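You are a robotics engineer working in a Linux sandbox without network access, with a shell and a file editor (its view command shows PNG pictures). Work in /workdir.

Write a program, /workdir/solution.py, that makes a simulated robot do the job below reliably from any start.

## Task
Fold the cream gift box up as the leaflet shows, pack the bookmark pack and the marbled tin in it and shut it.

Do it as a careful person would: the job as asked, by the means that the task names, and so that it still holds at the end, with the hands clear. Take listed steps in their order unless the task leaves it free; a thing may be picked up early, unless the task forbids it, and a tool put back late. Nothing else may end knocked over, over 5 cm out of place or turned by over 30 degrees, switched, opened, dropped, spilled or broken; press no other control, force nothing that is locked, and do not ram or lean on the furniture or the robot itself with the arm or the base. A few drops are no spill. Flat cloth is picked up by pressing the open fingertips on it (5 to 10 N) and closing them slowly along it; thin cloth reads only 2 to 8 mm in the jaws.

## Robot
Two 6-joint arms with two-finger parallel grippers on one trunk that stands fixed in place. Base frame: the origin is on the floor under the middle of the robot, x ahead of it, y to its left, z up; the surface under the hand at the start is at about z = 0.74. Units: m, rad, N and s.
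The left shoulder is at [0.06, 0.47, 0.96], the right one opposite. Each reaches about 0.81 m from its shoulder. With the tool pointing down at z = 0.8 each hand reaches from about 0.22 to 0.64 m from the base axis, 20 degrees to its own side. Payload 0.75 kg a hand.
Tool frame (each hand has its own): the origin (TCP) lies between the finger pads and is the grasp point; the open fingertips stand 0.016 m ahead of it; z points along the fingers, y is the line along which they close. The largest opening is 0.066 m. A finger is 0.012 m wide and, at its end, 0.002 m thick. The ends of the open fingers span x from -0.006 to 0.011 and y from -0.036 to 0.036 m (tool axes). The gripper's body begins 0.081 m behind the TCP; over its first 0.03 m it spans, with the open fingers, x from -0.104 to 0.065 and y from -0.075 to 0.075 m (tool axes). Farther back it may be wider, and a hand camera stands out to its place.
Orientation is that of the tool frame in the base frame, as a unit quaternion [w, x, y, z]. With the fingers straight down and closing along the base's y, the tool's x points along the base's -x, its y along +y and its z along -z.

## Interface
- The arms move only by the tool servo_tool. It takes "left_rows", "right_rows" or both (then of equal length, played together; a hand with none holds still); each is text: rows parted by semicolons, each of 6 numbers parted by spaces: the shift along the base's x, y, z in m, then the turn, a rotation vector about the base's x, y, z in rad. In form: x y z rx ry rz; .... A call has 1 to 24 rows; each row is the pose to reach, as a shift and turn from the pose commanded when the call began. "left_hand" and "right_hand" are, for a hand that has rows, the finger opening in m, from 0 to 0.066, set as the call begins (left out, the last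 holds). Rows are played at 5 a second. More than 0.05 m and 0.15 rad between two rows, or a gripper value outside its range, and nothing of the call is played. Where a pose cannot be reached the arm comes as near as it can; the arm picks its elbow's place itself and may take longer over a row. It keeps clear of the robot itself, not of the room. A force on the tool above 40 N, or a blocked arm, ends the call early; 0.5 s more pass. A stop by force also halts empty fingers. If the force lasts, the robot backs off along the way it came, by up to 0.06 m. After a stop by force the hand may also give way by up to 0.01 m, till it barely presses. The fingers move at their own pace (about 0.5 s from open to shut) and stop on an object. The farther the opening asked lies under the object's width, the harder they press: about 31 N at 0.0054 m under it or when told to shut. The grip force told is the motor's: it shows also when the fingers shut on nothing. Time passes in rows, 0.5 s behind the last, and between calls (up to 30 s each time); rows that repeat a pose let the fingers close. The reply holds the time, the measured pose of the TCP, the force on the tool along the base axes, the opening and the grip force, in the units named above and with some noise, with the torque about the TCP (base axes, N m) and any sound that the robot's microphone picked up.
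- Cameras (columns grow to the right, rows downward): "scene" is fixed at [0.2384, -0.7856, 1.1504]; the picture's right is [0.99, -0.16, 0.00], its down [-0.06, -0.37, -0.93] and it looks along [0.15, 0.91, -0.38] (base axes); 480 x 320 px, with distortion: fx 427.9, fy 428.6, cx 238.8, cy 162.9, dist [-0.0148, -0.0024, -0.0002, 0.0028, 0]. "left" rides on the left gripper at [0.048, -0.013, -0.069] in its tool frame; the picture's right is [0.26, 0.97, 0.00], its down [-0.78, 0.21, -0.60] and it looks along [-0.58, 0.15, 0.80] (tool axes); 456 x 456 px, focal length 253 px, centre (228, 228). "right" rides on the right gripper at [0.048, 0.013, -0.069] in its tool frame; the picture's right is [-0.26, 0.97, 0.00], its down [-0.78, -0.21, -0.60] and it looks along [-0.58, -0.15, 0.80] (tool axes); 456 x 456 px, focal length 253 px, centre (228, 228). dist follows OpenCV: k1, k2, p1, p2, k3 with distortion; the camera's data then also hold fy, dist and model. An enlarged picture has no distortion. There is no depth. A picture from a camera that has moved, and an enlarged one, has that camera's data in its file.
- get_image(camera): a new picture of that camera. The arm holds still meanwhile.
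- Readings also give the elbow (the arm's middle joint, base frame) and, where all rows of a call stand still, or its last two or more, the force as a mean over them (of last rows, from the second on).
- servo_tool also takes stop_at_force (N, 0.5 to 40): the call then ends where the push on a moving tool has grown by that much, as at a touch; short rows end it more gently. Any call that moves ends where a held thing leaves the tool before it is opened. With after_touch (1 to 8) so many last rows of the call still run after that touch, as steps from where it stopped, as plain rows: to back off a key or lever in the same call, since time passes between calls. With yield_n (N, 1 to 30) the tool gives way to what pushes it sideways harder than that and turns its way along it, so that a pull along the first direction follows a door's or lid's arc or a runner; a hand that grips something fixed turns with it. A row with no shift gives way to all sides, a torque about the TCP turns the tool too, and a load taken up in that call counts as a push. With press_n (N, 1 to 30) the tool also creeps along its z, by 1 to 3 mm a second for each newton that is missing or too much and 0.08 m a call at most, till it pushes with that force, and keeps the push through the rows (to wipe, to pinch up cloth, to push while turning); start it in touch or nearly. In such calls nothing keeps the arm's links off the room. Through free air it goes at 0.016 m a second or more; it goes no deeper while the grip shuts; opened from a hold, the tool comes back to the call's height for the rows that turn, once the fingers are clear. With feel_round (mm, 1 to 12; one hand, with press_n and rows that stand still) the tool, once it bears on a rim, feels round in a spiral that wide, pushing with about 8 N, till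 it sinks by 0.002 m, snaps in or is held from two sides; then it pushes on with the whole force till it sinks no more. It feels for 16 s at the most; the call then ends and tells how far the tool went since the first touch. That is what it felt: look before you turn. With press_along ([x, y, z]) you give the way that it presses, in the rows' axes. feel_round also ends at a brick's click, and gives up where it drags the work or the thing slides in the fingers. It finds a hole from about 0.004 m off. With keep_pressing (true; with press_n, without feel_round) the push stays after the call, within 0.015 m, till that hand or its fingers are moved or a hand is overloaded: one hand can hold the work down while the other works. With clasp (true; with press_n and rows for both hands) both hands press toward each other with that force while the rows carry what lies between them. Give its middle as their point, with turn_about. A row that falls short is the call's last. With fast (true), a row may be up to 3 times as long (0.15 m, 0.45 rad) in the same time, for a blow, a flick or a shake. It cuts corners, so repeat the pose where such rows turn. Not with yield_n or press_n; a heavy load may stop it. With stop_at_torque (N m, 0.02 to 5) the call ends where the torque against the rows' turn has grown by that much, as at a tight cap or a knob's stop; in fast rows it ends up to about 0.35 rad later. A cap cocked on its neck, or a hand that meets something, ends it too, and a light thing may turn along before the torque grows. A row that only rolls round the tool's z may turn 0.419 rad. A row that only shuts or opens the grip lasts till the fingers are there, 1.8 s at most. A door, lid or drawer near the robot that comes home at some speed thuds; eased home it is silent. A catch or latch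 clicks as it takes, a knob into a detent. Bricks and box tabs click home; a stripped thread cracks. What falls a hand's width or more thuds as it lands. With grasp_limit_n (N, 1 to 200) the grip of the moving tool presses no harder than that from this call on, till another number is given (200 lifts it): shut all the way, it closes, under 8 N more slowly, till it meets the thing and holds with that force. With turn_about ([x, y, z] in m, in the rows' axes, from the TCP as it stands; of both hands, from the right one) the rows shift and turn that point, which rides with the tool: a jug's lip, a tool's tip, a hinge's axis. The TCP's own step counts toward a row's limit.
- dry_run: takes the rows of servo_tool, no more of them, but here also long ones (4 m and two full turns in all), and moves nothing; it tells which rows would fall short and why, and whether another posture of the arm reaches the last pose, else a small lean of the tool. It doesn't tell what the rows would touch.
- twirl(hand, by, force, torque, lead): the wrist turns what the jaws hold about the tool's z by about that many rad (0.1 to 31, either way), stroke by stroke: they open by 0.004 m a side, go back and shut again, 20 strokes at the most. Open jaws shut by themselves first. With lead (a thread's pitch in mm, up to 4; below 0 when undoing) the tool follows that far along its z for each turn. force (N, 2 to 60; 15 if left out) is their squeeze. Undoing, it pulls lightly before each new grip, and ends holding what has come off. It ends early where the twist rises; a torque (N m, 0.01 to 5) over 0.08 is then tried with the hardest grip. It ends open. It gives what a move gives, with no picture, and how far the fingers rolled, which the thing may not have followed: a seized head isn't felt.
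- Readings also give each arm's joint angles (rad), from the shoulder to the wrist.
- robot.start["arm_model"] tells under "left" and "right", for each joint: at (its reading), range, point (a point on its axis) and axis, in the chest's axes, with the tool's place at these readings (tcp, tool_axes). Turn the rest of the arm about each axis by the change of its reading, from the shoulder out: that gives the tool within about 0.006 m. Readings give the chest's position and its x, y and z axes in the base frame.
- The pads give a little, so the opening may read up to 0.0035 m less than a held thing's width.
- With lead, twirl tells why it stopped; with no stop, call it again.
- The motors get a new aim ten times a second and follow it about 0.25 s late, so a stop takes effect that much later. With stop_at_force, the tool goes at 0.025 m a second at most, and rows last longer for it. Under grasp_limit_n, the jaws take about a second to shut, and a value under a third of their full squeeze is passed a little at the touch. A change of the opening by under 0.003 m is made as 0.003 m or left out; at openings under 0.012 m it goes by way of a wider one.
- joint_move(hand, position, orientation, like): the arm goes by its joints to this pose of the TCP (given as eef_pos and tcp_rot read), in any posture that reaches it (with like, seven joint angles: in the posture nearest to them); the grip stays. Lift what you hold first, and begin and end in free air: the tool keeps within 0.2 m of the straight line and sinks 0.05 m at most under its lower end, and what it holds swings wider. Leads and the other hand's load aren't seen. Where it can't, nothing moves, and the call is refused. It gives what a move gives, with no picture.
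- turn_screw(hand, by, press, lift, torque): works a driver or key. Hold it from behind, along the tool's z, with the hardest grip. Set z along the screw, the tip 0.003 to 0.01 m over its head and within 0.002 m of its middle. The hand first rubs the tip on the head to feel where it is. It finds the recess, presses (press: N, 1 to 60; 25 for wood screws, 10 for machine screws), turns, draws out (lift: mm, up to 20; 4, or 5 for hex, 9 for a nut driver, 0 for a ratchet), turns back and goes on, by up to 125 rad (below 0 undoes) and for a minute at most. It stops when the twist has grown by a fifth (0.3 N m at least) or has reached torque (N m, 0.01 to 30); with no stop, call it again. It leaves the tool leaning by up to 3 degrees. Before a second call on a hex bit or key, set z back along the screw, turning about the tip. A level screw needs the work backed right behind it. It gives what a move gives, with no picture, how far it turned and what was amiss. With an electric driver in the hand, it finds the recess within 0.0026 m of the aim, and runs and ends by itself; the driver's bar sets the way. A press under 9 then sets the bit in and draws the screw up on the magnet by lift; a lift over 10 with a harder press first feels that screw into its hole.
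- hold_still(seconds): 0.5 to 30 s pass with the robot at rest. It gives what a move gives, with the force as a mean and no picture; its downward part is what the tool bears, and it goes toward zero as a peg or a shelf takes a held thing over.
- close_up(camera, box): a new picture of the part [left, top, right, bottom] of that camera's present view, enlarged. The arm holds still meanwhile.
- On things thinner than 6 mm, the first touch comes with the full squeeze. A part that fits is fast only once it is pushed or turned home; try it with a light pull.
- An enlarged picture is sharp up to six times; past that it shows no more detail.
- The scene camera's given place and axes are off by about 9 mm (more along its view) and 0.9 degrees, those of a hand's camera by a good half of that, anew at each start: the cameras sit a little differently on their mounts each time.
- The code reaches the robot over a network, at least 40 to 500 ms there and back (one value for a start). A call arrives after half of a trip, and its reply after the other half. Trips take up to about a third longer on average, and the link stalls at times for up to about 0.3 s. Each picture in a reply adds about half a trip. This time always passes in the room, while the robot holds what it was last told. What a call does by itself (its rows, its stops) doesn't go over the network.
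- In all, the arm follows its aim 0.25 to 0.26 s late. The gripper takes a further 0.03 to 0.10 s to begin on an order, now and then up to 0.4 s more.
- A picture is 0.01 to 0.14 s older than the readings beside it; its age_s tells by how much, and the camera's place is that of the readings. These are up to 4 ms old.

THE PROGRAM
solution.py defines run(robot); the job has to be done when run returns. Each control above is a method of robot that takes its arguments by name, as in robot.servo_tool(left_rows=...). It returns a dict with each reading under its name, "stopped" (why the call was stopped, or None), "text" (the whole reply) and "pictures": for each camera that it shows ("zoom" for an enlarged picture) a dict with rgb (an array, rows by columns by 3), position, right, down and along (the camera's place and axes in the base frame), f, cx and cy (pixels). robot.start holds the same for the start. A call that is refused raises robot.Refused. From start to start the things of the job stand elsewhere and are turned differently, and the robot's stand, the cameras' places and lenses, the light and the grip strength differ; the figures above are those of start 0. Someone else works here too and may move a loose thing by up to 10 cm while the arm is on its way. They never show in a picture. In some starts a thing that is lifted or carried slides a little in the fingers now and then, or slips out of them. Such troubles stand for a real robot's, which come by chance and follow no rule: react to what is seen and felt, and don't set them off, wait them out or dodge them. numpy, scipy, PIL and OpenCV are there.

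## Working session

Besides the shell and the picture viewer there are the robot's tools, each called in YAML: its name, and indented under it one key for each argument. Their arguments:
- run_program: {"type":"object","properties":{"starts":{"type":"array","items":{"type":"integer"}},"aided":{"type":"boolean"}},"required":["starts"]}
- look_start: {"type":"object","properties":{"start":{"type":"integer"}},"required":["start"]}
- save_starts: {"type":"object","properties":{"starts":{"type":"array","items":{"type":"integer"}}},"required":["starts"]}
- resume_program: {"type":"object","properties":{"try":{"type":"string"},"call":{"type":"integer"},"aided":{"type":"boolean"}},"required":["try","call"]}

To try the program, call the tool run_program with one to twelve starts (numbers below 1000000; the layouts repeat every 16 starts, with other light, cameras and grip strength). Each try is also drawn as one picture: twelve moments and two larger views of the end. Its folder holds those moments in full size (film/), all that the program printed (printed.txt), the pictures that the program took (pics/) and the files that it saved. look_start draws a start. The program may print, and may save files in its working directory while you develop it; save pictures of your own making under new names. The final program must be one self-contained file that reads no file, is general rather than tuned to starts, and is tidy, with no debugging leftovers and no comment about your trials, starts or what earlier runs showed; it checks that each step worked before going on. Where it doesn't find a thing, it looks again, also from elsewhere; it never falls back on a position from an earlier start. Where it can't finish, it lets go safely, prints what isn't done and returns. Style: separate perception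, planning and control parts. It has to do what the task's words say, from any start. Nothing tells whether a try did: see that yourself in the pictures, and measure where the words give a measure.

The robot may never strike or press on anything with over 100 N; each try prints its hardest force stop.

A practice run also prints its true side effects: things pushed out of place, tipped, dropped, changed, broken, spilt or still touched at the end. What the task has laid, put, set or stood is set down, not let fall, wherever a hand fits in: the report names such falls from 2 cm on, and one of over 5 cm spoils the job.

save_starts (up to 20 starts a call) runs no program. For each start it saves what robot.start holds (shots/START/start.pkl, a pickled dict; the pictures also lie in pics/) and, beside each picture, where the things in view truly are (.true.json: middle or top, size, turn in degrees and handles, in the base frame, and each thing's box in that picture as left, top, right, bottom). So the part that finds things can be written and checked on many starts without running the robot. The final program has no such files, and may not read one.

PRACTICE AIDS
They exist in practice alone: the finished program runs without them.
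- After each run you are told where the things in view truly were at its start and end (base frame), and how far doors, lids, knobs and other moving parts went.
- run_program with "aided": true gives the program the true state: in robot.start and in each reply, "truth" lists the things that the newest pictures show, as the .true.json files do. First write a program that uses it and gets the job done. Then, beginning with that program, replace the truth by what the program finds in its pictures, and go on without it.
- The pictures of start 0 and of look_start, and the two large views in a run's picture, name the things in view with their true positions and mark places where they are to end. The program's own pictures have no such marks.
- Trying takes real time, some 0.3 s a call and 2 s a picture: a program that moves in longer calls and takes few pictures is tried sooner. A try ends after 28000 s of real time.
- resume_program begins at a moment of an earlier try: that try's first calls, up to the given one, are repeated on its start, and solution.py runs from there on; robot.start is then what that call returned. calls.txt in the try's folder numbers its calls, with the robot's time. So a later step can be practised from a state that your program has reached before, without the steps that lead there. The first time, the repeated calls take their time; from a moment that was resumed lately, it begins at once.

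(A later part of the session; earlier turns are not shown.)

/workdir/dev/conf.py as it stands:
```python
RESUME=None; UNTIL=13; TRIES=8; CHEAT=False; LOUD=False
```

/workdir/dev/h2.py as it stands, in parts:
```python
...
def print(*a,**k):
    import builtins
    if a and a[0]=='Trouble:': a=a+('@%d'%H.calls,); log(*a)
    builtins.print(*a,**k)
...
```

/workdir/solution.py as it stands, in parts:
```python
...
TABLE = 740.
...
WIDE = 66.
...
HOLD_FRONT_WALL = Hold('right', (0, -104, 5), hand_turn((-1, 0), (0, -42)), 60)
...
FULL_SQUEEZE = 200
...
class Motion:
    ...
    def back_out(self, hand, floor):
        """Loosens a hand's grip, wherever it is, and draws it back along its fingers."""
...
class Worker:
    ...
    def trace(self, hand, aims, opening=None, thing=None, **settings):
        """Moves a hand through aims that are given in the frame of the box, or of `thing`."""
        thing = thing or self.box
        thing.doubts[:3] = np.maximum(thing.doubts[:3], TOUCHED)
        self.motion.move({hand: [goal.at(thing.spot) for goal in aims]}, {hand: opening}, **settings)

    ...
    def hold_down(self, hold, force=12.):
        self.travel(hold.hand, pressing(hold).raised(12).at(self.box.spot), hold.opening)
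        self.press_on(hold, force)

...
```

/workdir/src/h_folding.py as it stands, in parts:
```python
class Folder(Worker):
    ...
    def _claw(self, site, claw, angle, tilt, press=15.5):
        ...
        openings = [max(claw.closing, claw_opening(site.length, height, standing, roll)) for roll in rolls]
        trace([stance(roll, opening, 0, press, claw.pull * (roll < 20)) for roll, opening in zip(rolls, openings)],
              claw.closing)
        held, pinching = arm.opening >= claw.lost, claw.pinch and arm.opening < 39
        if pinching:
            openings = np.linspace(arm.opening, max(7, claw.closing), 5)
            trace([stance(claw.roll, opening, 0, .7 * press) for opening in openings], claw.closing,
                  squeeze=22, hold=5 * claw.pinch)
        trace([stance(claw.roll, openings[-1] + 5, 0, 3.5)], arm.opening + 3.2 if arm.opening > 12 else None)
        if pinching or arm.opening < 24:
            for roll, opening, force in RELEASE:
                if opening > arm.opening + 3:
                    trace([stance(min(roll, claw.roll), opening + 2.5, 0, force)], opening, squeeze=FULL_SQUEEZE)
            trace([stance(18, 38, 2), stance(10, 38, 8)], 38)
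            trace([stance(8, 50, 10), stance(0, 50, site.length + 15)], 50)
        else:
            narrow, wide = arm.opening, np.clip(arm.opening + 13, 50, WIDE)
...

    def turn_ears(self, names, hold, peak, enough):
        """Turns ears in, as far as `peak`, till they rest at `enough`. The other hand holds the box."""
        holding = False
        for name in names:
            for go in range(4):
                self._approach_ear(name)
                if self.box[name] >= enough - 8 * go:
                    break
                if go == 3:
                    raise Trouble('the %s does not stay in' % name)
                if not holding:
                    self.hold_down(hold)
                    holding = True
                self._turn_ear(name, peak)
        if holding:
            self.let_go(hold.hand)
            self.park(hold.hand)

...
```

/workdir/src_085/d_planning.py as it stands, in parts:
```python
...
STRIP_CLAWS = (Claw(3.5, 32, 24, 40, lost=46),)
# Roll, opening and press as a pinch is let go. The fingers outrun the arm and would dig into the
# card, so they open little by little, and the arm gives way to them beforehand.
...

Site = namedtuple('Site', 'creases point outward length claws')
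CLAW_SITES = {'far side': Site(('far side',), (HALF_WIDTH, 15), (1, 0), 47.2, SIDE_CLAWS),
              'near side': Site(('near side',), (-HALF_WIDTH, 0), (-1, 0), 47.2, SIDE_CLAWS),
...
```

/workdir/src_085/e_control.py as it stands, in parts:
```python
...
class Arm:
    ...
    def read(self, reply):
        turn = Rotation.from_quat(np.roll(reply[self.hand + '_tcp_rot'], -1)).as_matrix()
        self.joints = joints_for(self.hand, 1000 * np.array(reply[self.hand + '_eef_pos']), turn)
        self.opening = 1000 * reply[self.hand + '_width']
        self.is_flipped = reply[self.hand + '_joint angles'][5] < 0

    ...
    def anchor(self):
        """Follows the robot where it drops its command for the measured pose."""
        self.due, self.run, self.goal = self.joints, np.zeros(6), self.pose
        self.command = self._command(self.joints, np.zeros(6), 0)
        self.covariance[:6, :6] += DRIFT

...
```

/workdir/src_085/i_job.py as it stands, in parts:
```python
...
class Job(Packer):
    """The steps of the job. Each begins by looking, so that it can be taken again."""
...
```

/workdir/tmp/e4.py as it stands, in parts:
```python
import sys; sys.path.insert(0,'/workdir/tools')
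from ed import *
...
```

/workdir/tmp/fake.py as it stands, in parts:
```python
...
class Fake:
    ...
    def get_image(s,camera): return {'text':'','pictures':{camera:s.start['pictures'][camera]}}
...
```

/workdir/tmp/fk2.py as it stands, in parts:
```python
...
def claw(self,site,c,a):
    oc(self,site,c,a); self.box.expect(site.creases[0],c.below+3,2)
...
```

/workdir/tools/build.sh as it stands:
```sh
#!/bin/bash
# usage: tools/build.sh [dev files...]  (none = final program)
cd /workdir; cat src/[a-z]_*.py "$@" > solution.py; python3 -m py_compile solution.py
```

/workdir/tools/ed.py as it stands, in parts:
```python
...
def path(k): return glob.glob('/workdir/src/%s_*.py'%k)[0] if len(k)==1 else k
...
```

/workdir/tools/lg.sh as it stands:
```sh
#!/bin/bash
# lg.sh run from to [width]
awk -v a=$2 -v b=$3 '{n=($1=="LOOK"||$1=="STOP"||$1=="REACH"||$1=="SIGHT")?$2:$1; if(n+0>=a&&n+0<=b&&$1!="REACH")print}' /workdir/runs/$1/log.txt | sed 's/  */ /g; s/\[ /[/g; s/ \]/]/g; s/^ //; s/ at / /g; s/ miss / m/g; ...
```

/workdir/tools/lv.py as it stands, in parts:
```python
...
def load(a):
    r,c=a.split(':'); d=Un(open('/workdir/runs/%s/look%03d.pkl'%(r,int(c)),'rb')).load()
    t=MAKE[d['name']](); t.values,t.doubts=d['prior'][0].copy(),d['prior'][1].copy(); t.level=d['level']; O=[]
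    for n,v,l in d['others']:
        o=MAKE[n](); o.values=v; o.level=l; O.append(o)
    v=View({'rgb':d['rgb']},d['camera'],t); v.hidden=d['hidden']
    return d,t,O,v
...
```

View /workdir/tmp/pv.png

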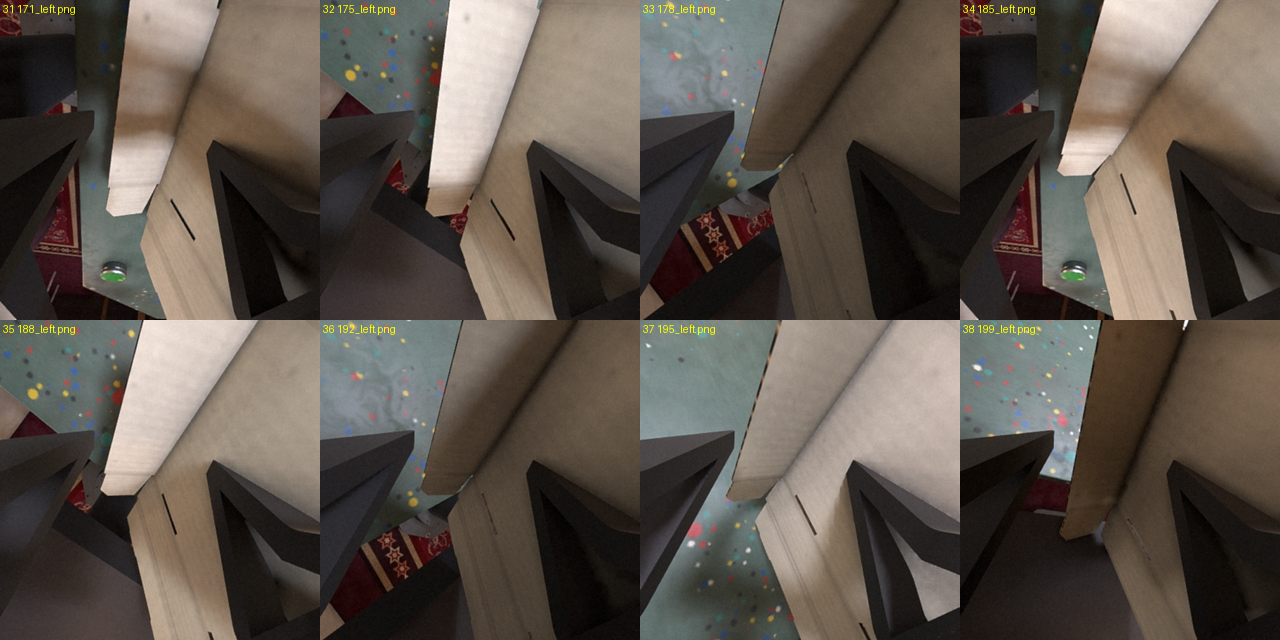

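```bash
cd /workdir && sed -n 1,96p src/g_skills.py | grep -v '^\s*$'; grep -n "^HOLD_\|^def pressing" -A1 src/d_planning.py | grep -v "^--" | cut -d: -f2- | cut -c1-150 | head -24; sed -n 1,22p src/f_watch.py | tail -17
```

```text
# ======================================================================================
# Skills
# ======================================================================================
# Which way each joint turns as a hand arrives at its viewpoints, so that its friction shows.
ARRIVALS = np.array([(1, 1, 1, 1, 1, 1), (-1, -1, -1, -1, -1, -1), (1, -1, 1, -1, 1, -1), (-1, 1, -1, 1, -1, 1)])
HOVER = 70.
CLEARANCE = 75.  # of the fingertips over the table while they carry an item
class Worker:
    """Gets the hands about, looks at things, and slides them over the table."""
    def __init__(self, robot):
        self.motion = Motion(robot)
        self.watch = Watch(self.motion)
        self.arms, self.box = self.motion.arms, self.watch.box
    @property
    def floor(self):
        """The height above which a hand is clear of all the things."""
        return TABLE + max(self.box.corners()[:, 2].max() + 22, 60)
    def travel(self, hand, goal, opening=WIDE):
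        self.motion.travel(hand, goal, self.floor, opening)
    def trace(self, hand, aims, opening=None, thing=None, **settings):
        """Moves a hand through aims that are given in the frame of the box, or of `thing`."""
        thing = thing or self.box
        thing.doubts[:3] = np.maximum(thing.doubts[:3], TOUCHED)
        self.motion.move({hand: [goal.at(thing.spot) for goal in aims]}, {hand: opening}, **settings)
    def park(self, hand):
        if np.linalg.norm(self.arms[hand].goal.tip - parked(hand).tip) > 5:
            self.travel(hand, parked(hand))
    def viewpoints(self, hand, target, distances, count, near=None, slant=0.):
        return viewpoints(hand, target, distances, count, self.floor, self.watch.ground,
                          self.arms[OTHER_HAND[hand]].balls(), near, slant)
    def calibrate(self, hand, count):
        """Looks at the flat blank from several sides. Tells how many of the pictures showed it."""
        self.park(OTHER_HAND[hand])
        sightings = 0
        goals = self.viewpoints(hand, to_world(self.box.spot, BLANK_MIDDLE)[0], (340, 260, 480), count)
        for goal, signs in zip(goals, itertools.cycle(ARRIVALS)):
            self.motion.travel(hand, goal, self.floor + 50, WIDE, signs)
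            sightings += self.watch.sight_blank(self.watch.shoot(hand))
        return sightings
    def scan(self, hand, places=((300, 220), (520, 220))):
        """Pictures of places on the table, to a hand's own side."""
        side, shots = np.sign(SHOULDER[hand][1]), []
        self.park(OTHER_HAND[hand])
        for x, y in places:
            goal, = self.viewpoints(hand, np.array([x, side * y, TABLE]), (380, 450), 1)
            self.travel(hand, goal)
            shots.append(self.watch.shoot(hand))
        return shots
    def inspect(self, hand, thing, target=(0, 0, 0), creases=(), guesses=({},), slant=0.):
        """Finds a thing from a distance, from as many viewpoints as it takes to see it and to
        make out the angles of `creases`."""
        goals = self.viewpoints(hand, to_world(thing.spot, target)[0], (280, 340, 420), 4, self.arms[hand].goal, slant)
        for k, goal in enumerate(goals):
            self.travel(hand, goal)
            searches = (NEAR, MOVED, LOST) if k and thing.creases else (NEAR, MOVED)
            if self.watch.look(hand, thing, searches, guesses=guesses) and all(map(thing.is_sure_of, creases)):
                return
        raise Trouble('the %s cannot be made out' % thing.name)
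    def approach(self, hand, hover, opening=WIDE, thing=None, creases=()):
        """Brings a hand to an aim over the box, or over `thing`, and looks how that lies."""
        thing = thing or self.box
        goal = hover.at(thing.spot)
        if not self.arms[OTHER_HAND[hand]].goal.force.any():
            self.park(OTHER_HAND[hand])
        self.travel(hand, goal, opening)
        seen = self.watch.look(hand, thing) and all(map(thing.is_sure_of, creases))
        if not seen:
            self.inspect(hand, thing, hover.tip * [.7, .7, 0], creases)
        if np.linalg.norm(hover.at(thing.spot).tip - goal.tip) > 25:
            raise Trouble('the %s has moved' % thing.name)
        if not seen:
            self.travel(hand, hover.at(thing.spot), opening)
    def hold_down(self, hold, force=12.):
        self.travel(hold.hand, pressing(hold).raised(12).at(self.box.spot), hold.opening)
        self.press_on(hold, force)
    def press_on(self, hold, force=12.):
        self.trace(hold.hand, [pressing(hold).raised(5)] + [pressing(hold, force * part) for part in (0, .5, 1)])
    def let_go(self, hand):
        self.motion.rise(hand, self.floor - TABLE)
HOLD_FRONT_WALL = Hold('right', (0, -104, 5), hand_turn((-1, 0), (0, -42)), 60)
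HOLD_BACK_WALL = Hold('left', (0, 106, 5), hand_turn((1, 0), (0, 40)), 60)
HOLD_BASE_FROM_BEHIND = Hold('left', (0, 5, 5), hand_turn((1, 0), (0, 38)), 30)
HOLD_BASE_FROM_FRONT = Hold('right', (0, 4, 5), hand_turn((1, 0), (0, -30)), 60)
HOLD_RIM_LOW = Hold('right', (0, -56, 49), hand_turn((0, 1), (0, -50)), 0)
37-PRESS_LID = Hold('right', (0, -35, 51), hand_turn((-1, 0), (0, -20)), 60)
def pressing(hold, force=0.):
41-    return aim(hold.point, hold.turn, push=-force * UP)
OTHER_HAND = {'left': 'right', 'right': 'left'}

# How far off, and by how much turned, a thing is searched for.
NEAR, MOVED, LOST = (15, 6), (130, 45), (200, 180)
# How far the spot of a thing may be off.
AT_REST, TOUCHED, DRAGGED = np.array([(3., 3., 1.), (8., 8., 3.), (30., 30., 10.)])


class Watch:
    """Takes pictures, and keeps track of where the things are and how far the box is folded."""

    def __init__(self, motion):
        self.motion, self.arms = motion, motion.arms
        self.box, self.items = make_box(), [make_pack(), make_tin()]
        self.known, self.ground = [self.box], None
        self.calibration = Calibration({hand: arm.eye for hand, arm in self.arms.items()})
        pictures = motion.robot.start['pictures']
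```

save_starts:
  starts: [129]

```text
shots/129: start.pkl, pics/000_scene.true.json, pics/000_right.true.json, pics/000_left.true.json
```

```bash
cd /workdir && cat > dev/x1.py <<'EOF'


class Proxy:
    def __init__(self, robot, start):
        self._r, self.start, self.Refused = robot, start, robot.Refused
    def __getattr__(self, name):
        def call(**kw):
            r = getattr(self._r, name)(**kw)
            if name == 'servo_tool':
                h = 'left' if 'left_rows' in kw else 'right'
                print(h[0], r[h + '_eef_pos'], r[h + '_ft_force'], 'w%.1f' % (1000 * r[h + '_width']), 'g', r[h + '_finger_force'], (r['stopped'] or '')[:60])
            return r
        return call

def where(robot):
    t = robot.get_image(camera='scene')['truth']
    return [x for x in t if x['name'] == 'cream gift box'][0]

def setup(robot, n):
    import pickle
    s = robot.start
    print('start', s['stopped'], s['left_eef_pos'], s['left_ft_force'], s['left_width'], s['left_finger_force'])
    job = Job(Proxy(robot, pickle.load(open('/workdir/shots/%d/start.pkl' % n, 'rb'))))
    for arm in job.arms.values():
        arm.read(s); arm.anchor()
    b = where(robot); print(b)
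    job.box.values[:3] = 1000 * b['middle'][0], 1000 * b['middle'][1], b['turn']
    job.box['near side'] = 140 if hasattr(job.box, '__setitem__') else 0
    return job
EOF
python3 -c "
import json;t=json.load(open('shots/129/pics/000_scene.true.json'));print(type(t), t[0] if isinstance(t,list) else list(t)[:3])"; grep -n "def __getitem__" -B14 -A4 src/b_shapes.py | cut -d- -f2- | head -30
```

```text
<class 'dict'> ['time_s', 'things']
    turn_limit = 180  # beyond which a turn looks like a smaller one
    least_quality = .55  # of a fit to a picture

    def __init__(self, name, slabs, creases=()):
        self.name, self.slabs, self.creases, self.level = name, slabs, dict(creases), 0.
        self.index = {crease: 3 + k for k, crease in enumerate(self.creases)}
        self.is_red = any(slab.codes[0, 1] > 1.3 for slab in slabs)
        self.values = np.zeros(3 + len(self.creases))
        self.doubts = np.r_[100., 100., 100., np.full(len(self.creases), .1)]

    @property
    def spot(self):
        return self.values[:3].copy()

121:    def __getitem__(self, crease):
        return self.values[self.index[crease]]

    def expect(self, crease, angle, doubt):
        self.values[self.index[crease]], self.doubts[self.index[crease]] = angle, doubt
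```

```bash
cd /workdir && python3 -c "
import json;t=json.load(open('shots/129/pics/000_scene.true.json'));print(t['things'][0])"; sed -i "s/    job.box\['near side'\].*/    job.box.expect('near side', 90, 3)/; s/b\['turn'\]/[v for k, v in b.items() if k.startswith('turn')][0]/" dev/x1.py; cat > dev/x2.py <<'EOF'

def run(robot):
    job = setup(robot, 129)
    m = job.motion
    job.hold_down(HOLD_FRONT_WALL)
    print('held', where(robot)['middle'])
    m.back_out('left', TABLE + 140)
    print('out', where(robot)['middle'])
    m.back_out('right', TABLE + 140)
    print('end', where(robot)['middle'])
EOF
tools/build.sh dev/x1.py dev/x2.py
```

```text
{'name': 'cream gift box', 'centre': [0.377, 0.007, 0.741], 'size': [0.183, 0.133, 0.003], 'yaw': -35.0, 'tilt': 0, 'foot_top_z': [0.74, 0.743], 'box': [193, 191, 284, 231]}
```

resume_program:
  try: "085_start129"
  call: 134
  aided: true

```text
start 129: the program crashed; ended at 223 s after 1 calls; force stops 1, the hardest at 40 N; side effects: keepsake is still touched; keepsake left side is still touched; picture: runs/087_start129/film.png
truly, at the start (base frame, m): cream gift box middle [0.377, 0.007, 0.741], turned -35.0 degrees; bookmark pack middle [0.484, -0.275, 0.749], turned 56.0 degrees; cream gift box inside top [0.378, 0.009, 0.743], turned -35.0 degrees; marbled tin middle [0.303, -0.23, 0.75], turned -14.0 degrees; cream gift box left back ear middle [0.335, 0.147, 0.741], turned to 0.0 degrees (shut 90.0, open 0.0); cream gift box left side middle [0.283, 0.074, 0.741], turned to 0.0 degrees (shut 90.0, open 0.0); cream gift box back wall middle [0.429, 0.081, 0.741], turned to -0.0 degrees (shut 90.0, open 0.0); cream gift box left lid wing middle [0.395, 0.213, 0.741], turned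 to 0.0 degrees (shut 90.0, open 0.0); cream gift box lid middle [0.478, 0.15, 0.741], turned to -0.0 degrees (shut 90.0, open 0.0); cream gift box front wall middle [0.325, -0.067, 0.741], turned to -0.0 degrees (shut 90.0, open 0.0); cream gift box wall top middle [0.309, -0.089, 0.741], turned to -0.0 degrees (shut 90.0, open 0.0); cream gift box right back ear middle [0.523, 0.014, 0.741], turned to 0.0 degrees (shut 90.0, open 0.0); cream gift box right side middle [0.471, -0.059, 0.741], turned to 0.0 degrees (shut 90.0, open 0.0); cream gift box inner wall middle [0.294, -0.11, 0.741], turned to 0.0 degrees (shut 90.0, open 0.0); cream gift box lid flap middle [0.525, 0.216, 0.741], turned to 0.0 degrees (shut 90.0, open 0.0); cream gift box right lid wing middle [0.565, 0.092, 0.741], turned to 0.0 degrees (shut 90.0, open 0.0)
truly, at the end (base frame, m): cream gift box middle [0.418, 0.129, 0.741], turned -1.0 degrees; bookmark pack middle [0.484, -0.275, 0.749], turned 56.0 degrees; cream gift box inside top [0.418, 0.13, 0.743], turned -1.0 degrees; marbled tin middle [0.303, -0.23, 0.75], turned -14.0 degrees; cream gift box left side middle [0.344, 0.13, 0.757], turned to 138.8 degrees (shut 90.0, open 0.0); cream gift box left front ear middle [0.338, 0.039, 0.762], turned to -12.1 degrees (shut 90.0, open 0.0); cream gift box left back ear middle [0.342, 0.22, 0.761], turned to -12.1 degrees (shut 90.0, open 0.0); cream gift box front wall middle [0.416, 0.039, 0.742], turned to 0.2 degrees (shut 90.0, open 0.0); cream gift box back wall middle [0.42, 0.219, 0.742], turned to 0.1 degrees (shut 90.0, open 0.0); cream gift box wall top middle [0.415, 0.012, 0.742], turned to -0.1 degrees (shut 90.0, open 0.0); cream gift box inner wall middle [0.414,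 -0.015, 0.742], turned to 0.0 degrees (shut 90.0, open 0.0); cream gift box right side middle [0.533, 0.126, 0.742], turned to 0.4 degrees (shut 90.0, open 0.0); cream gift box lid middle [0.421, 0.304, 0.742], turned to -0.1 degrees (shut 90.0, open 0.0); cream gift box left lid wing middle [0.317, 0.309, 0.742], turned to 0.4 degrees (shut 90.0, open 0.0); cream gift box right front ear middle [0.531, 0.034, 0.742], turned to 0.3 degrees (shut 90.0, open 0.0); cream gift box right back ear middle [0.534, 0.216, 0.742], turned to 0.3 degrees (shut 90.0, open 0.0)
truly, parts that move: cream gift box left back ear turns from 90 (shut) to 0 (open) degrees: 0 at the start, -26.3 to 0.2 on the way, -12.1 at the end; cream gift box left side turns from 90 (shut) to 0 (open) degrees: 0 at the start, 0 to 145.6 on the way, 138.8 at the end; cream gift box back wall turns from 90 (shut) to 0 (open) degrees: -0 at the start, -0 to 0.2 on the way, 0.1 at the end; cream gift box left lid wing turns from 90 (shut) to 0 (open) degrees: 0 at the start, 0 to 0.4 on the way, 0.4 at the end; cream gift box lid turns from 90 (shut) to 0 (open) degrees: -0 at the start, -0.1 to 0.1 on the way, -0.1 at the end; cream gift box front wall turns from 90 (shut) to 0 (open) degrees: -0 at the start, -0.1 to 0.4 on the way, 0.2 at the end; cream gift box wall top turns from 90 (shut) to 0 (open) degrees: -0 at the start, -0.1 to -0 on the way, -0.1 at the end; cream gift box right back ear turns from 90 (shut) to 0 (open) degrees: 0 at the start, 0 to 0.4 on the way, 0.3 at the end
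start stopped in row 1 (left hand): the force on the tool passed its limit at 40 N (the readings are from after the stop); the commanded pose is now the measured one [0.3636, 0.127, 0.7599] [7.3, -4.7, 1.3] 0.0229 1.6
{'name': 'cream gift box', 'centre': [0.418, 0.129, 0.741], 'size': [0.183, 0.133, 0.003], 'yaw': -1.0, 'tilt': 0, 'foot_top_z': [0.74, 0.743]}
Traceback (most recent call last):
  File "solution.py", line 2341, in run
    job = setup(robot, 129)
  File "solution.py", line 2336, in setup
    job.box.values[:3] = 1000 * b['middle'][0], 1000 * b['middle'][1], [v for k, v in b.items() if k.startswith('turn')][0]
                                ~^^^^^^^^^^
KeyError: 'middle'
```

```bash
cd /workdir && sed -i "s/\['middle'\]/['centre']/g; s/\[v for k, v in b.items() if k.startswith('turn')\]\[0\]/b['yaw']/; s/; print(b)//" dev/x1.py dev/x2.py && tools/build.sh dev/x1.py dev/x2.py
```

```text
(no output)
```

resume_program:
  try: "085_start129"
  call: 134
  aided: true

```text
start 129: the program crashed; ended at 234 s after 8 calls; force stops 2, the hardest at 40 N; side effects: keepsake is still touched; keepsake front is still touched; keepsake left side is still touched; picture: runs/088_start129/film.png
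truly, at the start (base frame, m): cream gift box middle [0.377, 0.007, 0.741], turned -35.0 degrees; bookmark pack middle [0.484, -0.275, 0.749], turned 56.0 degrees; cream gift box inside top [0.378, 0.009, 0.743], turned -35.0 degrees; marbled tin middle [0.303, -0.23, 0.75], turned -14.0 degrees; cream gift box left back ear middle [0.335, 0.147, 0.741], turned to 0.0 degrees (shut 90.0, open 0.0); cream gift box left side middle [0.283, 0.074, 0.741], turned to 0.0 degrees (shut 90.0, open 0.0); cream gift box back wall middle [0.429, 0.081, 0.741], turned to -0.0 degrees (shut 90.0, open 0.0); cream gift box left lid wing middle [0.395, 0.213, 0.741], turned to 0.0 degrees (shut 90.0, open 0.0); cream gift box lid middle [0.478, 0.15, 0.741], turned to -0.0 degrees (shut 90.0, open 0.0); cream gift box front wall middle [0.325, -0.067, 0.741], turned to -0.0 degrees (shut 90.0, open 0.0); cream gift box wall top middle [0.309, -0.089, 0.741], turned to -0.0 degrees (shut 90.0, open 0.0); cream gift box right back ear middle [0.523, 0.014, 0.741], turned to 0.0 degrees (shut 90.0, open 0.0); cream gift box right side middle [0.471, -0.059, 0.741], turned to 0.0 degrees (shut 90.0, open 0.0); cream gift box inner wall middle [0.294, -0.11, 0.741], turned to 0.0 degrees (shut 90.0, open 0.0); cream gift box lid flap middle [0.525, 0.216, 0.741], turned to 0.0 degrees (shut 90.0, open 0.0); cream gift box right lid wing middle [0.565, 0.092, 0.741], turned to 0.0 degrees (shut 90.0, open 0.0)
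truly, at the end (base frame, m): cream gift box middle [0.44, 0.122, 0.78], turned -5.0 degrees; bookmark pack middle [0.484, -0.275, 0.749], turned 56.0 degrees; cream gift box inside top [0.44, 0.123, 0.782], turned -5.0 degrees; marbled tin middle [0.303, -0.23, 0.75], turned -14.0 degrees; cream gift box left side middle [0.361, 0.121, 0.798], turned to 123.1 degrees (shut 90.0, open 0.0); cream gift box front wall middle [0.433, 0.038, 0.748], turned to 8.9 degrees (shut 90.0, open 0.0); cream gift box wall top middle [0.431, 0.012, 0.742], turned to 9.5 degrees (shut 90.0, open 0.0); cream gift box inner wall middle [0.429, -0.014, 0.741], turned to 4.8 degrees (shut 90.0, open 0.0); cream gift box left front ear middle [0.349, 0.036, 0.765], turned to -12.0 degrees (shut 90.0, open 0.0); cream gift box left back ear middle [0.364, 0.202, 0.835], turned to -11.4 degrees (shut 90.0, open 0.0); cream gift box back wall middle [0.447, 0.205, 0.815], turned to -1.7 degrees (shut 90.0, open 0.0); cream gift box right front ear middle [0.548, 0.027, 0.748], turned to 10.1 degrees (shut 90.0, open 0.0); cream gift box right side middle [0.555, 0.113, 0.78], turned to 0.4 degrees (shut 90.0, open 0.0); cream gift box lid middle [0.454, 0.285, 0.845], turned to -0.8 degrees (shut 90.0, open 0.0); cream gift box left lid wing middle [0.35, 0.296, 0.846], turned to 0.4 degrees (shut 90.0, open 0.0); cream gift box right lid wing middle [0.558, 0.279, 0.846], turned to 0.3 degrees (shut 90.0, open 0.0)
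truly, parts that move: cream gift box left back ear turns from 90 (shut) to 0 (open) degrees: 0 at the start, -12.1 to 0 on the way, -11.4 at the end; cream gift box left side turns from 90 (shut) to 0 (open) degrees: 0 at the start, 0 to 138.9 on the way, 123.1 at the end; cream gift box back wall turns from 90 (shut) to 0 (open) degrees: -0 at the start, -1.7 to 0.1 on the way, -1.7 at the end; cream gift box left lid wing turns from 90 (shut) to 0 (open) degrees: 0 at the start, 0 to 0.4 on the way, 0.4 at the end; cream gift box lid turns from 90 (shut) to 0 (open) degrees: -0 at the start, -0.8 to -0 on the way, -0.8 at the end; cream gift box front wall turns from 90 (shut) to 0 (open) degrees: -0 at the start, -0.1 to 13.7 on the way, 8.9 at the end; cream gift box wall top turns from 90 (shut) to 0 (open) degrees: -0 at the start, -0.1 to 9.5 on the way, 9.5 at the end; cream gift box right back ear turns from 90 (shut) to 0 (open) degrees: 0 at the start, 0 to 0 on the way, 0 at the end
start stopped in row 1 (left hand): the force on the tool passed its limit at 40 N (the readings are from after the stop); the commanded pose is now the measured one [0.3636, 0.127, 0.7599] [7.3, -4.7, 1.3] 0.0229 1.6
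r [0.4113, 0.0145, 0.7876] [-6.5, -6.6, 3.6] w60.0 g 0.2 
r [0.4122, 0.0159, 0.7681] [-8.0, -6.7, 8.7] w60.0 g 0.0 
r [0.4179, 0.0216, 0.7675] [-6.2, -5.1, 24.2] w60.3 g 1.0 
held [0.42, 0.132, 0.742]
l [0.3651, 0.13, 0.7621] [17.8, -13.5, -14.3] w23.8 g 5.1 
l [0.381, 0.1209, 0.7943] [-23.6, 15.8, 1.7] w37.9 g 0.0 
l [0.3826, 0.1218, 0.8059] [7.8, -4.1, -0.4] w37.4 g 1.0 stopped in row 4 (left hand): the force on the tool passed i
Traceback (most recent call last):
  File "solution.py", line 2345, in run
    m.back_out('left', TABLE + 140)
    ~~~~~~~~~~^^^^^^^^^^^^^^^^^^^^^
  File "solution.py", line 1541, in back_out
    self.rise(hand, floor - TABLE)
    ~~~~~~~~~^^^^^^^^^^^^^^^^^^^^^
  File "solution.py", line 1531, in rise
    self.move({hand: [goal.raised(6), goal.raised(max(12, TABLE + height - goal.tip[2]))]})
    ~~~~~~~~~^^^^^^^^^^^^^^^^^^^^^^^^^^^^^^^^^^^^^^^^^^^^^^^^^^^^^^^^^^^^^^^^^^^^^^^^^^^^^^
  File "solution.py", line 1464, in move
    steps = self._play(steps, settings, carrying)
  File "solution.py", line 1490, in _play
    return self._resume(steps[owners[row]:], reply['stopped'], carrying)
           ~~~~~~~~~~~~^^^^^^^^^^^^^^^^^^^^^^^^^^^^^^^^^^^^^^^^^^^^^^^^^
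  File "solution.py", line 1504, in _resume
    raise Trouble(stop)
<run_path>.Trouble: stopped in row 4 (left hand): the force on the tool passed its limit at 40 N (the readings are from after the stop); the commanded pose is now the measured one
```

```bash
cd /workdir && tools/build.sh && cmp solution.py tmp/solution_085.py && echo "final 085 restored"
cat > tools/seg.py <<'EOF'
import sys
for run in sys.argv[1:]:
    rows=[l.split() for l in open('/workdir/runs/%s/calls.txt'%run)]
    t=[float(r[1]) for r in rows]; segs=[]; cur=[]
    for i,r in enumerate(rows):
        if r[3]=='get_image': segs.append((int(r[0]),cur)); cur=[]
        else: cur.append(t[i]-t[i-1])
    print(run)
    for n,c in segs:
        if len(c)>=8 and n>80 and n<len(rows)-85: print('  ',n-len(c),' '.join('%.1f'%x for x in c[:19]),'...%d'%len(c) if len(c)>19 else '')
EOF
python3 tools/seg.py 085_start130 085_start134 085_start135
```

```text
final 085 restored
085_start130
   131 1.4 1.8 1.4 2.2 0.9 1.8 1.1 1.2 
   140 1.7 1.9 1.4 1.8 0.9 2.0 1.4 1.2 
   149 1.5 1.9 1.4 3.2 0.9 0.8 1.4 0.9 1.4 0.8 1.2 1.2 1.3 1.2 
   167 2.2 1.2 0.8 2.1 1.6 1.8 5.5 0.8 1.4 0.8 1.3 1.4 1.2 1.2 1.1 1.2 
   187 1.7 1.6 1.8 1.6 1.4 1.8 1.1 1.2 
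   196 1.9 1.8 1.5 1.8 1.4 2.0 1.0 1.2 
   205 1.8 1.8 1.4 1.8 0.9 2.2 1.1 1.2 
   214 1.7 2.1 1.4 2.0 5.4 0.9 1.3 1.4 1.3 1.3 1.2 1.3 1.0 1.2 
   241 1.6 1.6 1.4 2.0 0.8 1.9 1.0 1.2 
   250 1.9 1.7 1.4 2.0 1.3 1.9 1.0 1.3 
   262 3.3 1.2 1.5 1.2 1.2 1.0 5.4 3.0 1.8 2.0 1.4 1.7 1.3 
   279 1.7 1.2 1.7 4.5 3.1 2.0 2.4 1.5 1.8 1.3 
   307 3.6 1.2 1.6 1.3 2.5 0.9 1.8 3.9 3.0 1.8 1.8 1.5 1.4 1.2 
   325 1.6 1.3 5.2 3.2 2.7 1.5 1.8 1.2 
   343 3.0 1.2 2.8 1.3 1.4 2.6 1.9 0.8 1.3 1.4 1.2 1.1 1.0 1.7 1.0 1.4 1.1 1.2 1.1 ...36
   385 1.8 1.7 0.9 0.9 1.8 1.5 1.8 1.2 2.1 1.2 
   402 3.5 1.3 1.0 1.7 1.4 2.0 0.9 2.2 1.0 1.3 
   413 1.7 1.9 1.4 2.2 5.5 0.9 0.8 1.3 1.4 1.3 1.4 1.3 1.3 1.2 1.0 1.3 
   433 1.5 1.8 1.4 1.9 0.8 1.8 1.1 1.2 
   442 1.8 1.9 1.4 2.1 5.4 0.8 0.9 1.3 0.9 0.8 1.3 1.4 1.2 1.3 1.0 1.2 
   462 1.4 1.6 1.4 1.9 1.3 2.0 1.1 1.2 
   471 1.8 1.6 1.4 2.0 0.9 2.2 1.0 1.3 
   480 1.6 1.9 1.4 1.8 0.9 2.7 1.6 1.2 
085_start134
   108 1.2 1.6 1.3 1.6 0.8 1.7 1.0 1.2 
   117 1.8 1.7 1.4 1.9 1.2 2.2 1.1 1.2 
   126 1.4 1.8 1.4 1.7 1.3 2.2 1.0 1.1 
   135 1.4 2.0 1.3 1.8 5.3 0.8 1.3 1.3 1.3 1.2 1.2 1.2 1.0 1.2 
   153 1.5 1.6 1.4 2.0 0.8 2.0 1.3 1.8 1.2 1.8 1.1 
   168 1.8 1.8 1.3 2.0 1.3 2.0 0.9 1.2 
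   177 1.6 1.8 1.3 2.4 1.3 1.2 1.3 1.3 0.8 1.1 1.2 0.9 1.2 
   191 1.5 2.1 1.6 2.2 5.3 0.8 1.3 1.3 0.9 1.3 1.1 1.2 1.0 1.2 
   209 1.6 1.6 1.3 2.0 1.3 1.8 0.9 1.2 
   221 3.3 1.2 1.4 1.2 1.7 4.4 2.9 1.9 1.8 1.4 1.5 1.2 
   237 1.8 1.2 5.0 3.0 1.9 2.2 1.3 1.4 1.2 
   264 3.2 1.3 1.3 1.2 1.2 4.1 3.0 2.4 1.4 1.5 1.2 
   279 1.5 1.7 5.9 0.8 3.1 2.6 1.4 1.7 1.2 
   298 2.7 1.2 2.7 1.2 1.4 2.6 1.7 1.3 1.2 1.3 1.2 1.0 0.9 1.6 1.0 1.3 1.0 1.2 0.9 ...46
   350 1.8 1.6 1.3 1.8 0.8 1.9 1.0 1.2 
   359 1.9 1.7 1.4 2.5 5.4 0.7 0.9 1.2 0.8 1.3 0.8 1.2 1.2 1.2 0.9 1.2 
   376 1.8 2.0 1.4 1.7 5.4 0.8 0.7 0.8 1.3 1.3 0.7 1.3 1.1 1.2 1.0 1.1 
   396 1.3 1.6 1.4 2.3 1.2 1.9 1.0 1.1 
   405 1.6 1.7 1.4 2.1 5.3 0.8 0.8 0.7 1.3 1.3 1.2 0.8 1.2 1.1 1.0 1.1 
   422 2.0 2.0 1.5 2.1 5.4 0.7 0.8 0.8 1.2 1.3 0.8 1.0 1.1 1.2 1.0 1.1 
   442 1.2 1.7 1.4 1.9 1.3 2.2 0.9 1.2 
   457 2.4 1.1 1.0 1.8 1.3 1.8 1.3 2.1 1.0 1.3 
   468 1.4 1.9 1.8 1.7 0.8 2.2 0.9 1.2 
085_start135
   132 1.4 1.6 1.0 0.8 1.6 1.5 1.6 1.2 1.0 1.2 2.0 1.2 
   145 1.7 1.6 1.4 2.5 1.4 1.8 1.4 2.0 1.2 1.0 1.2 1.8 1.2 
   159 1.7 1.8 1.4 1.8 1.3 2.0 1.2 1.3 
   168 1.5 1.8 1.4 1.9 1.3 2.5 1.0 1.2 
   177 1.5 2.0 1.4 1.8 5.4 0.8 1.4 1.3 1.3 1.3 1.2 1.2 1.2 1.2 
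   195 1.5 1.6 1.4 2.3 1.3 1.8 1.0 1.2 
   204 1.8 1.8 1.5 1.9 1.3 1.8 1.0 1.2 
   213 1.7 1.8 1.6 1.8 1.3 1.4 1.3 1.3 1.2 1.2 1.0 1.2 
   226 1.7 2.0 1.4 1.9 1.9 4.8 0.8 0.8 0.8 0.8 0.8 1.2 1.2 1.0 1.2 1.0 1.4 
   247 2.4 1.2 0.8 2.0 1.7 2.0 1.2 5.4 1.3 1.3 1.0 0.8 1.2 1.2 1.0 1.2 1.0 1.3 
   269 1.5 1.6 1.4 2.1 1.4 1.8 1.0 1.2 
   281 3.5 1.2 1.4 1.2 1.8 4.6 3.0 2.6 1.4 1.7 1.2 
   301 1.9 1.2 4.6 3.0 2.3 2.1 1.4 2.0 1.2 
   340 1.5 1.2 3.0 1.2 1.4 1.2 1.6 0.8 4.4 3.0 2.4 1.4 1.6 1.2 
   366 2.1 1.2 1.2 1.7 4.3 3.3 2.2 1.5 1.4 1.6 1.2 
   392 2.5 1.3 2.7 1.2 1.5 2.7 1.8 0.8 0.8 0.8 1.2 1.0 1.0 1.8 1.1 1.4 1.0 1.2 1.6 ...57
   455 1.9 1.6 1.4 1.8 1.3 2.0 1.0 1.2 
   464 2.2 1.6 1.4 1.6 1.3 2.0 1.0 1.2 
   473 1.8 1.8 1.5 1.8 5.4 0.8 0.8 0.8 0.8 0.8 0.8 0.8 1.2 1.7 1.0 1.2 
   493 1.5 1.6 1.5 1.6 0.8 1.8 1.0 1.2 
   505 2.0 1.2 1.0 1.8 1.4 2.4 1.3 1.8 1.1 1.3 
   516 1.6 2.0 1.7 2.2 5.5 0.7 0.9 0.8 1.3 0.8 0.8 0.9 1.2 1.3 1.0 1.2 
   536 1.4 1.6 1.4 1.9 1.3 2.0 1.0 1.2 
   551 3.0 1.2 1.1 1.6 1.4 2.0 1.3 2.0 1.0 1.3 
   565 2.7 1.2 0.8 1.8 1.4 1.8 1.4 2.2 1.0 1.2 
```

```bash
cd /workdir && tools/lg.sh 082_start128 136 161 110 | grep -v "^LOOK" | sed 's/ nfe.*//'
```

```text
136 t209 L n1 [-103.1 2.9 48.2] m[0.9 2.9 -0.3] w66.0 F[-4. 5. 2.] g0 | ns=32
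137 t210 L n6 [-102.9 2.3 1.7] m[1.1 2.3 -0.8] w66.0 F[-1. 2. 18.] g0 | ns=32
138 t212 L n4 [-100.3 2.3 1.9] m[0.6 2.3 -0.6] w59.8 F[0. 1. 16.] g7 | ns=32
139 t214 L n6 [-83.4 2. 16.5] m[0.8 2. -1.2] w34.7 F[-1. 1. 16.] g1 | ns=107
140 t215 L n1 [-85.4 2.6 16.8] m[0.6 2.6 -2.7] w37.5 F[6. -1. 6.] g0 | ns=103
141 t217 L n8 [-95. -0.5 58.3] m[1.2 -0.5 -1.9] w50.5 F[7. -8. -3.] g0 | ns=54
142 t218 L n2 [-110.8 2.1 92.5] m[-0.3 2.1 -2.] w65.7 F[5. -7. -4.] g0 | ns=54
143 t219 L n3 [-108.9 -0.2 73.] m[1.6 -0.2 0.5] w65.7 F[1. -1. 4.] g0 | ns=54
145 t221 L n1 [-92. 2.7 61.8] m[-0.2 2.7 0.8] w65.7 F[-6. 6. 1.] g0 | ns=54
146 t223 L n7 [-91.6 2.9 1.6] m[0.2 2.9 -0.9] w65.4 F[-1. 2. 19.] g0 | ns=54
147 t224 L n4 [-86.4 3.4 1.8] m[2.4 3.4 -0.7] w52.7 F[2. -1. 14.] g3 | ns=61
148 t226 L n6 [-68.4 3.4 10.4] m[-3.3 3.4 -0.1] w21.4 F[-6. 3. 21.] g6 | ns=138
149 t232 L n24 [-67.9 3.3 10.] m[-2.8 3.3 -0.5] w19.8 F[-6. 5. 14.] g7 | ns=142
150 t232 L n1 [-67.8 2.8 9.9] m[-2.7 2.8 -0.6] w19.8 F[-7. 5. 16.] g6 | ns=142
151 t234 L n1 [-68.7 1. 10.8] m[-1.8 1. -1.5] w22.6 F[8. -5. 9.] g0 | ns=137
152 t234 L n1 [-71.5 1.2 11.6] m[-0.9 1.2 -1.4] w27.0 F[7. -7. 6.] g0 | ns=126
153 t236 L n1 [-73.9 1.4 11.5] m[-0.4 1.4 -1.6] w31.3 F[7. -6. 8.] g0 | ns=116
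154 t236 L n1 [-76.8 0.7 11.6] m[-0.2 0.7 -1.3] w37.8 F[7. -7. 0.] g0 | ns=104
155 t238 L n3 [-79.4 -1. 11.4] m[-1.9 -1. -2.7] w38.4 F[6. -7. -5.] g0 | ns=87
156 t239 L n3 [-82.6 -0.7 62.7] m[1.1 -0.7 -2.] w50.5 F[7. -8. -4.] g0 | ns=83
157 t240 L n2 [-110.3 -1.1 93.2] m[0.2 -1.1 -1.3] w66.0 F[5. -7. -2.] g0 | ns=83
158 t241 L n3 [-109.9 -0.8 73.1] m[0.6 -0.8 0.6] w66.0 F[1. -1. 4.] g0 | ns=83
160 t244 L n5 [111.5 20.3 95.3] m[1. 5.3 0.8] w66.0 F[-11. 9. 0.] g0 | ns=83 nbe=-4
161 t245 L n3 [112.2 15.2 75.4] m[1.7 0.2 2.9] w66.0 F[-0. -0. 4.] g0 | ns=83 nbe=-4
```

```bash
cd /workdir && python3 - <<'EOF'
import sys; sys.path.insert(0,'/workdir/tools')
from ed import *
s=open('/workdir/src/h_folding.py').read()
a=s.index("        trace([stance(claw.roll, openings[-1] + 5, 0, 3.5)]")
b=s.index("    def turn_ears(")
s=s[:a]+'''        self._release_claw(stance, claw.roll, site.length, pinching or arm.opening < 24)
        return held

    def _release_claw(self, stance, roll, length, far_over):
        """The fingers outrun the arm as they open, and the standing one would dig into the card.
        So the hand first lifts, with a slack grip, to where it belongs once they are open."""
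        arm = self.arms['left']
        wide = 38 if far_over else np.clip(arm.opening + 13, 50, WIDE)
        self.trace('left', [stance(roll, arm.opening, 0, 3), stance(roll, wide, 4)], squeeze=2)
        way_out = [stance(.7 * roll, wide, 4), stance(.4 * roll, wide, 4)]
        if far_over:
            self.trace('left', way_out + [stance(10, wide, 8)], wide, squeeze=FULL_SQUEEZE)
            way_out, wide = [stance(8, 50, 10), stance(0, 50, length + 15)], 50
        else:
            way_out += [stance(.4 * roll, wide, 8), stance(0, wide, .8 * length + 20)]
        self.trace('left', way_out, wide, squeeze=FULL_SQUEEZE)

'''+s[b:]
open('/workdir/src/h_folding.py','w').write(s)
s=open('/workdir/src/d_planning.py').read()
a=s.index("# Roll, opening and press as a pinch is let go."); b=s.index("\nSite = namedtuple")
open('/workdir/src/d_planning.py','w').write(s[:a]+s[b:])
EOF
echo 'RESUME=None; UNTIL=5; TRIES=8; CHEAT=False; LOUD=False' > dev/conf.py; tools/build.sh dev/h1.py
```

```text
(no output)
```

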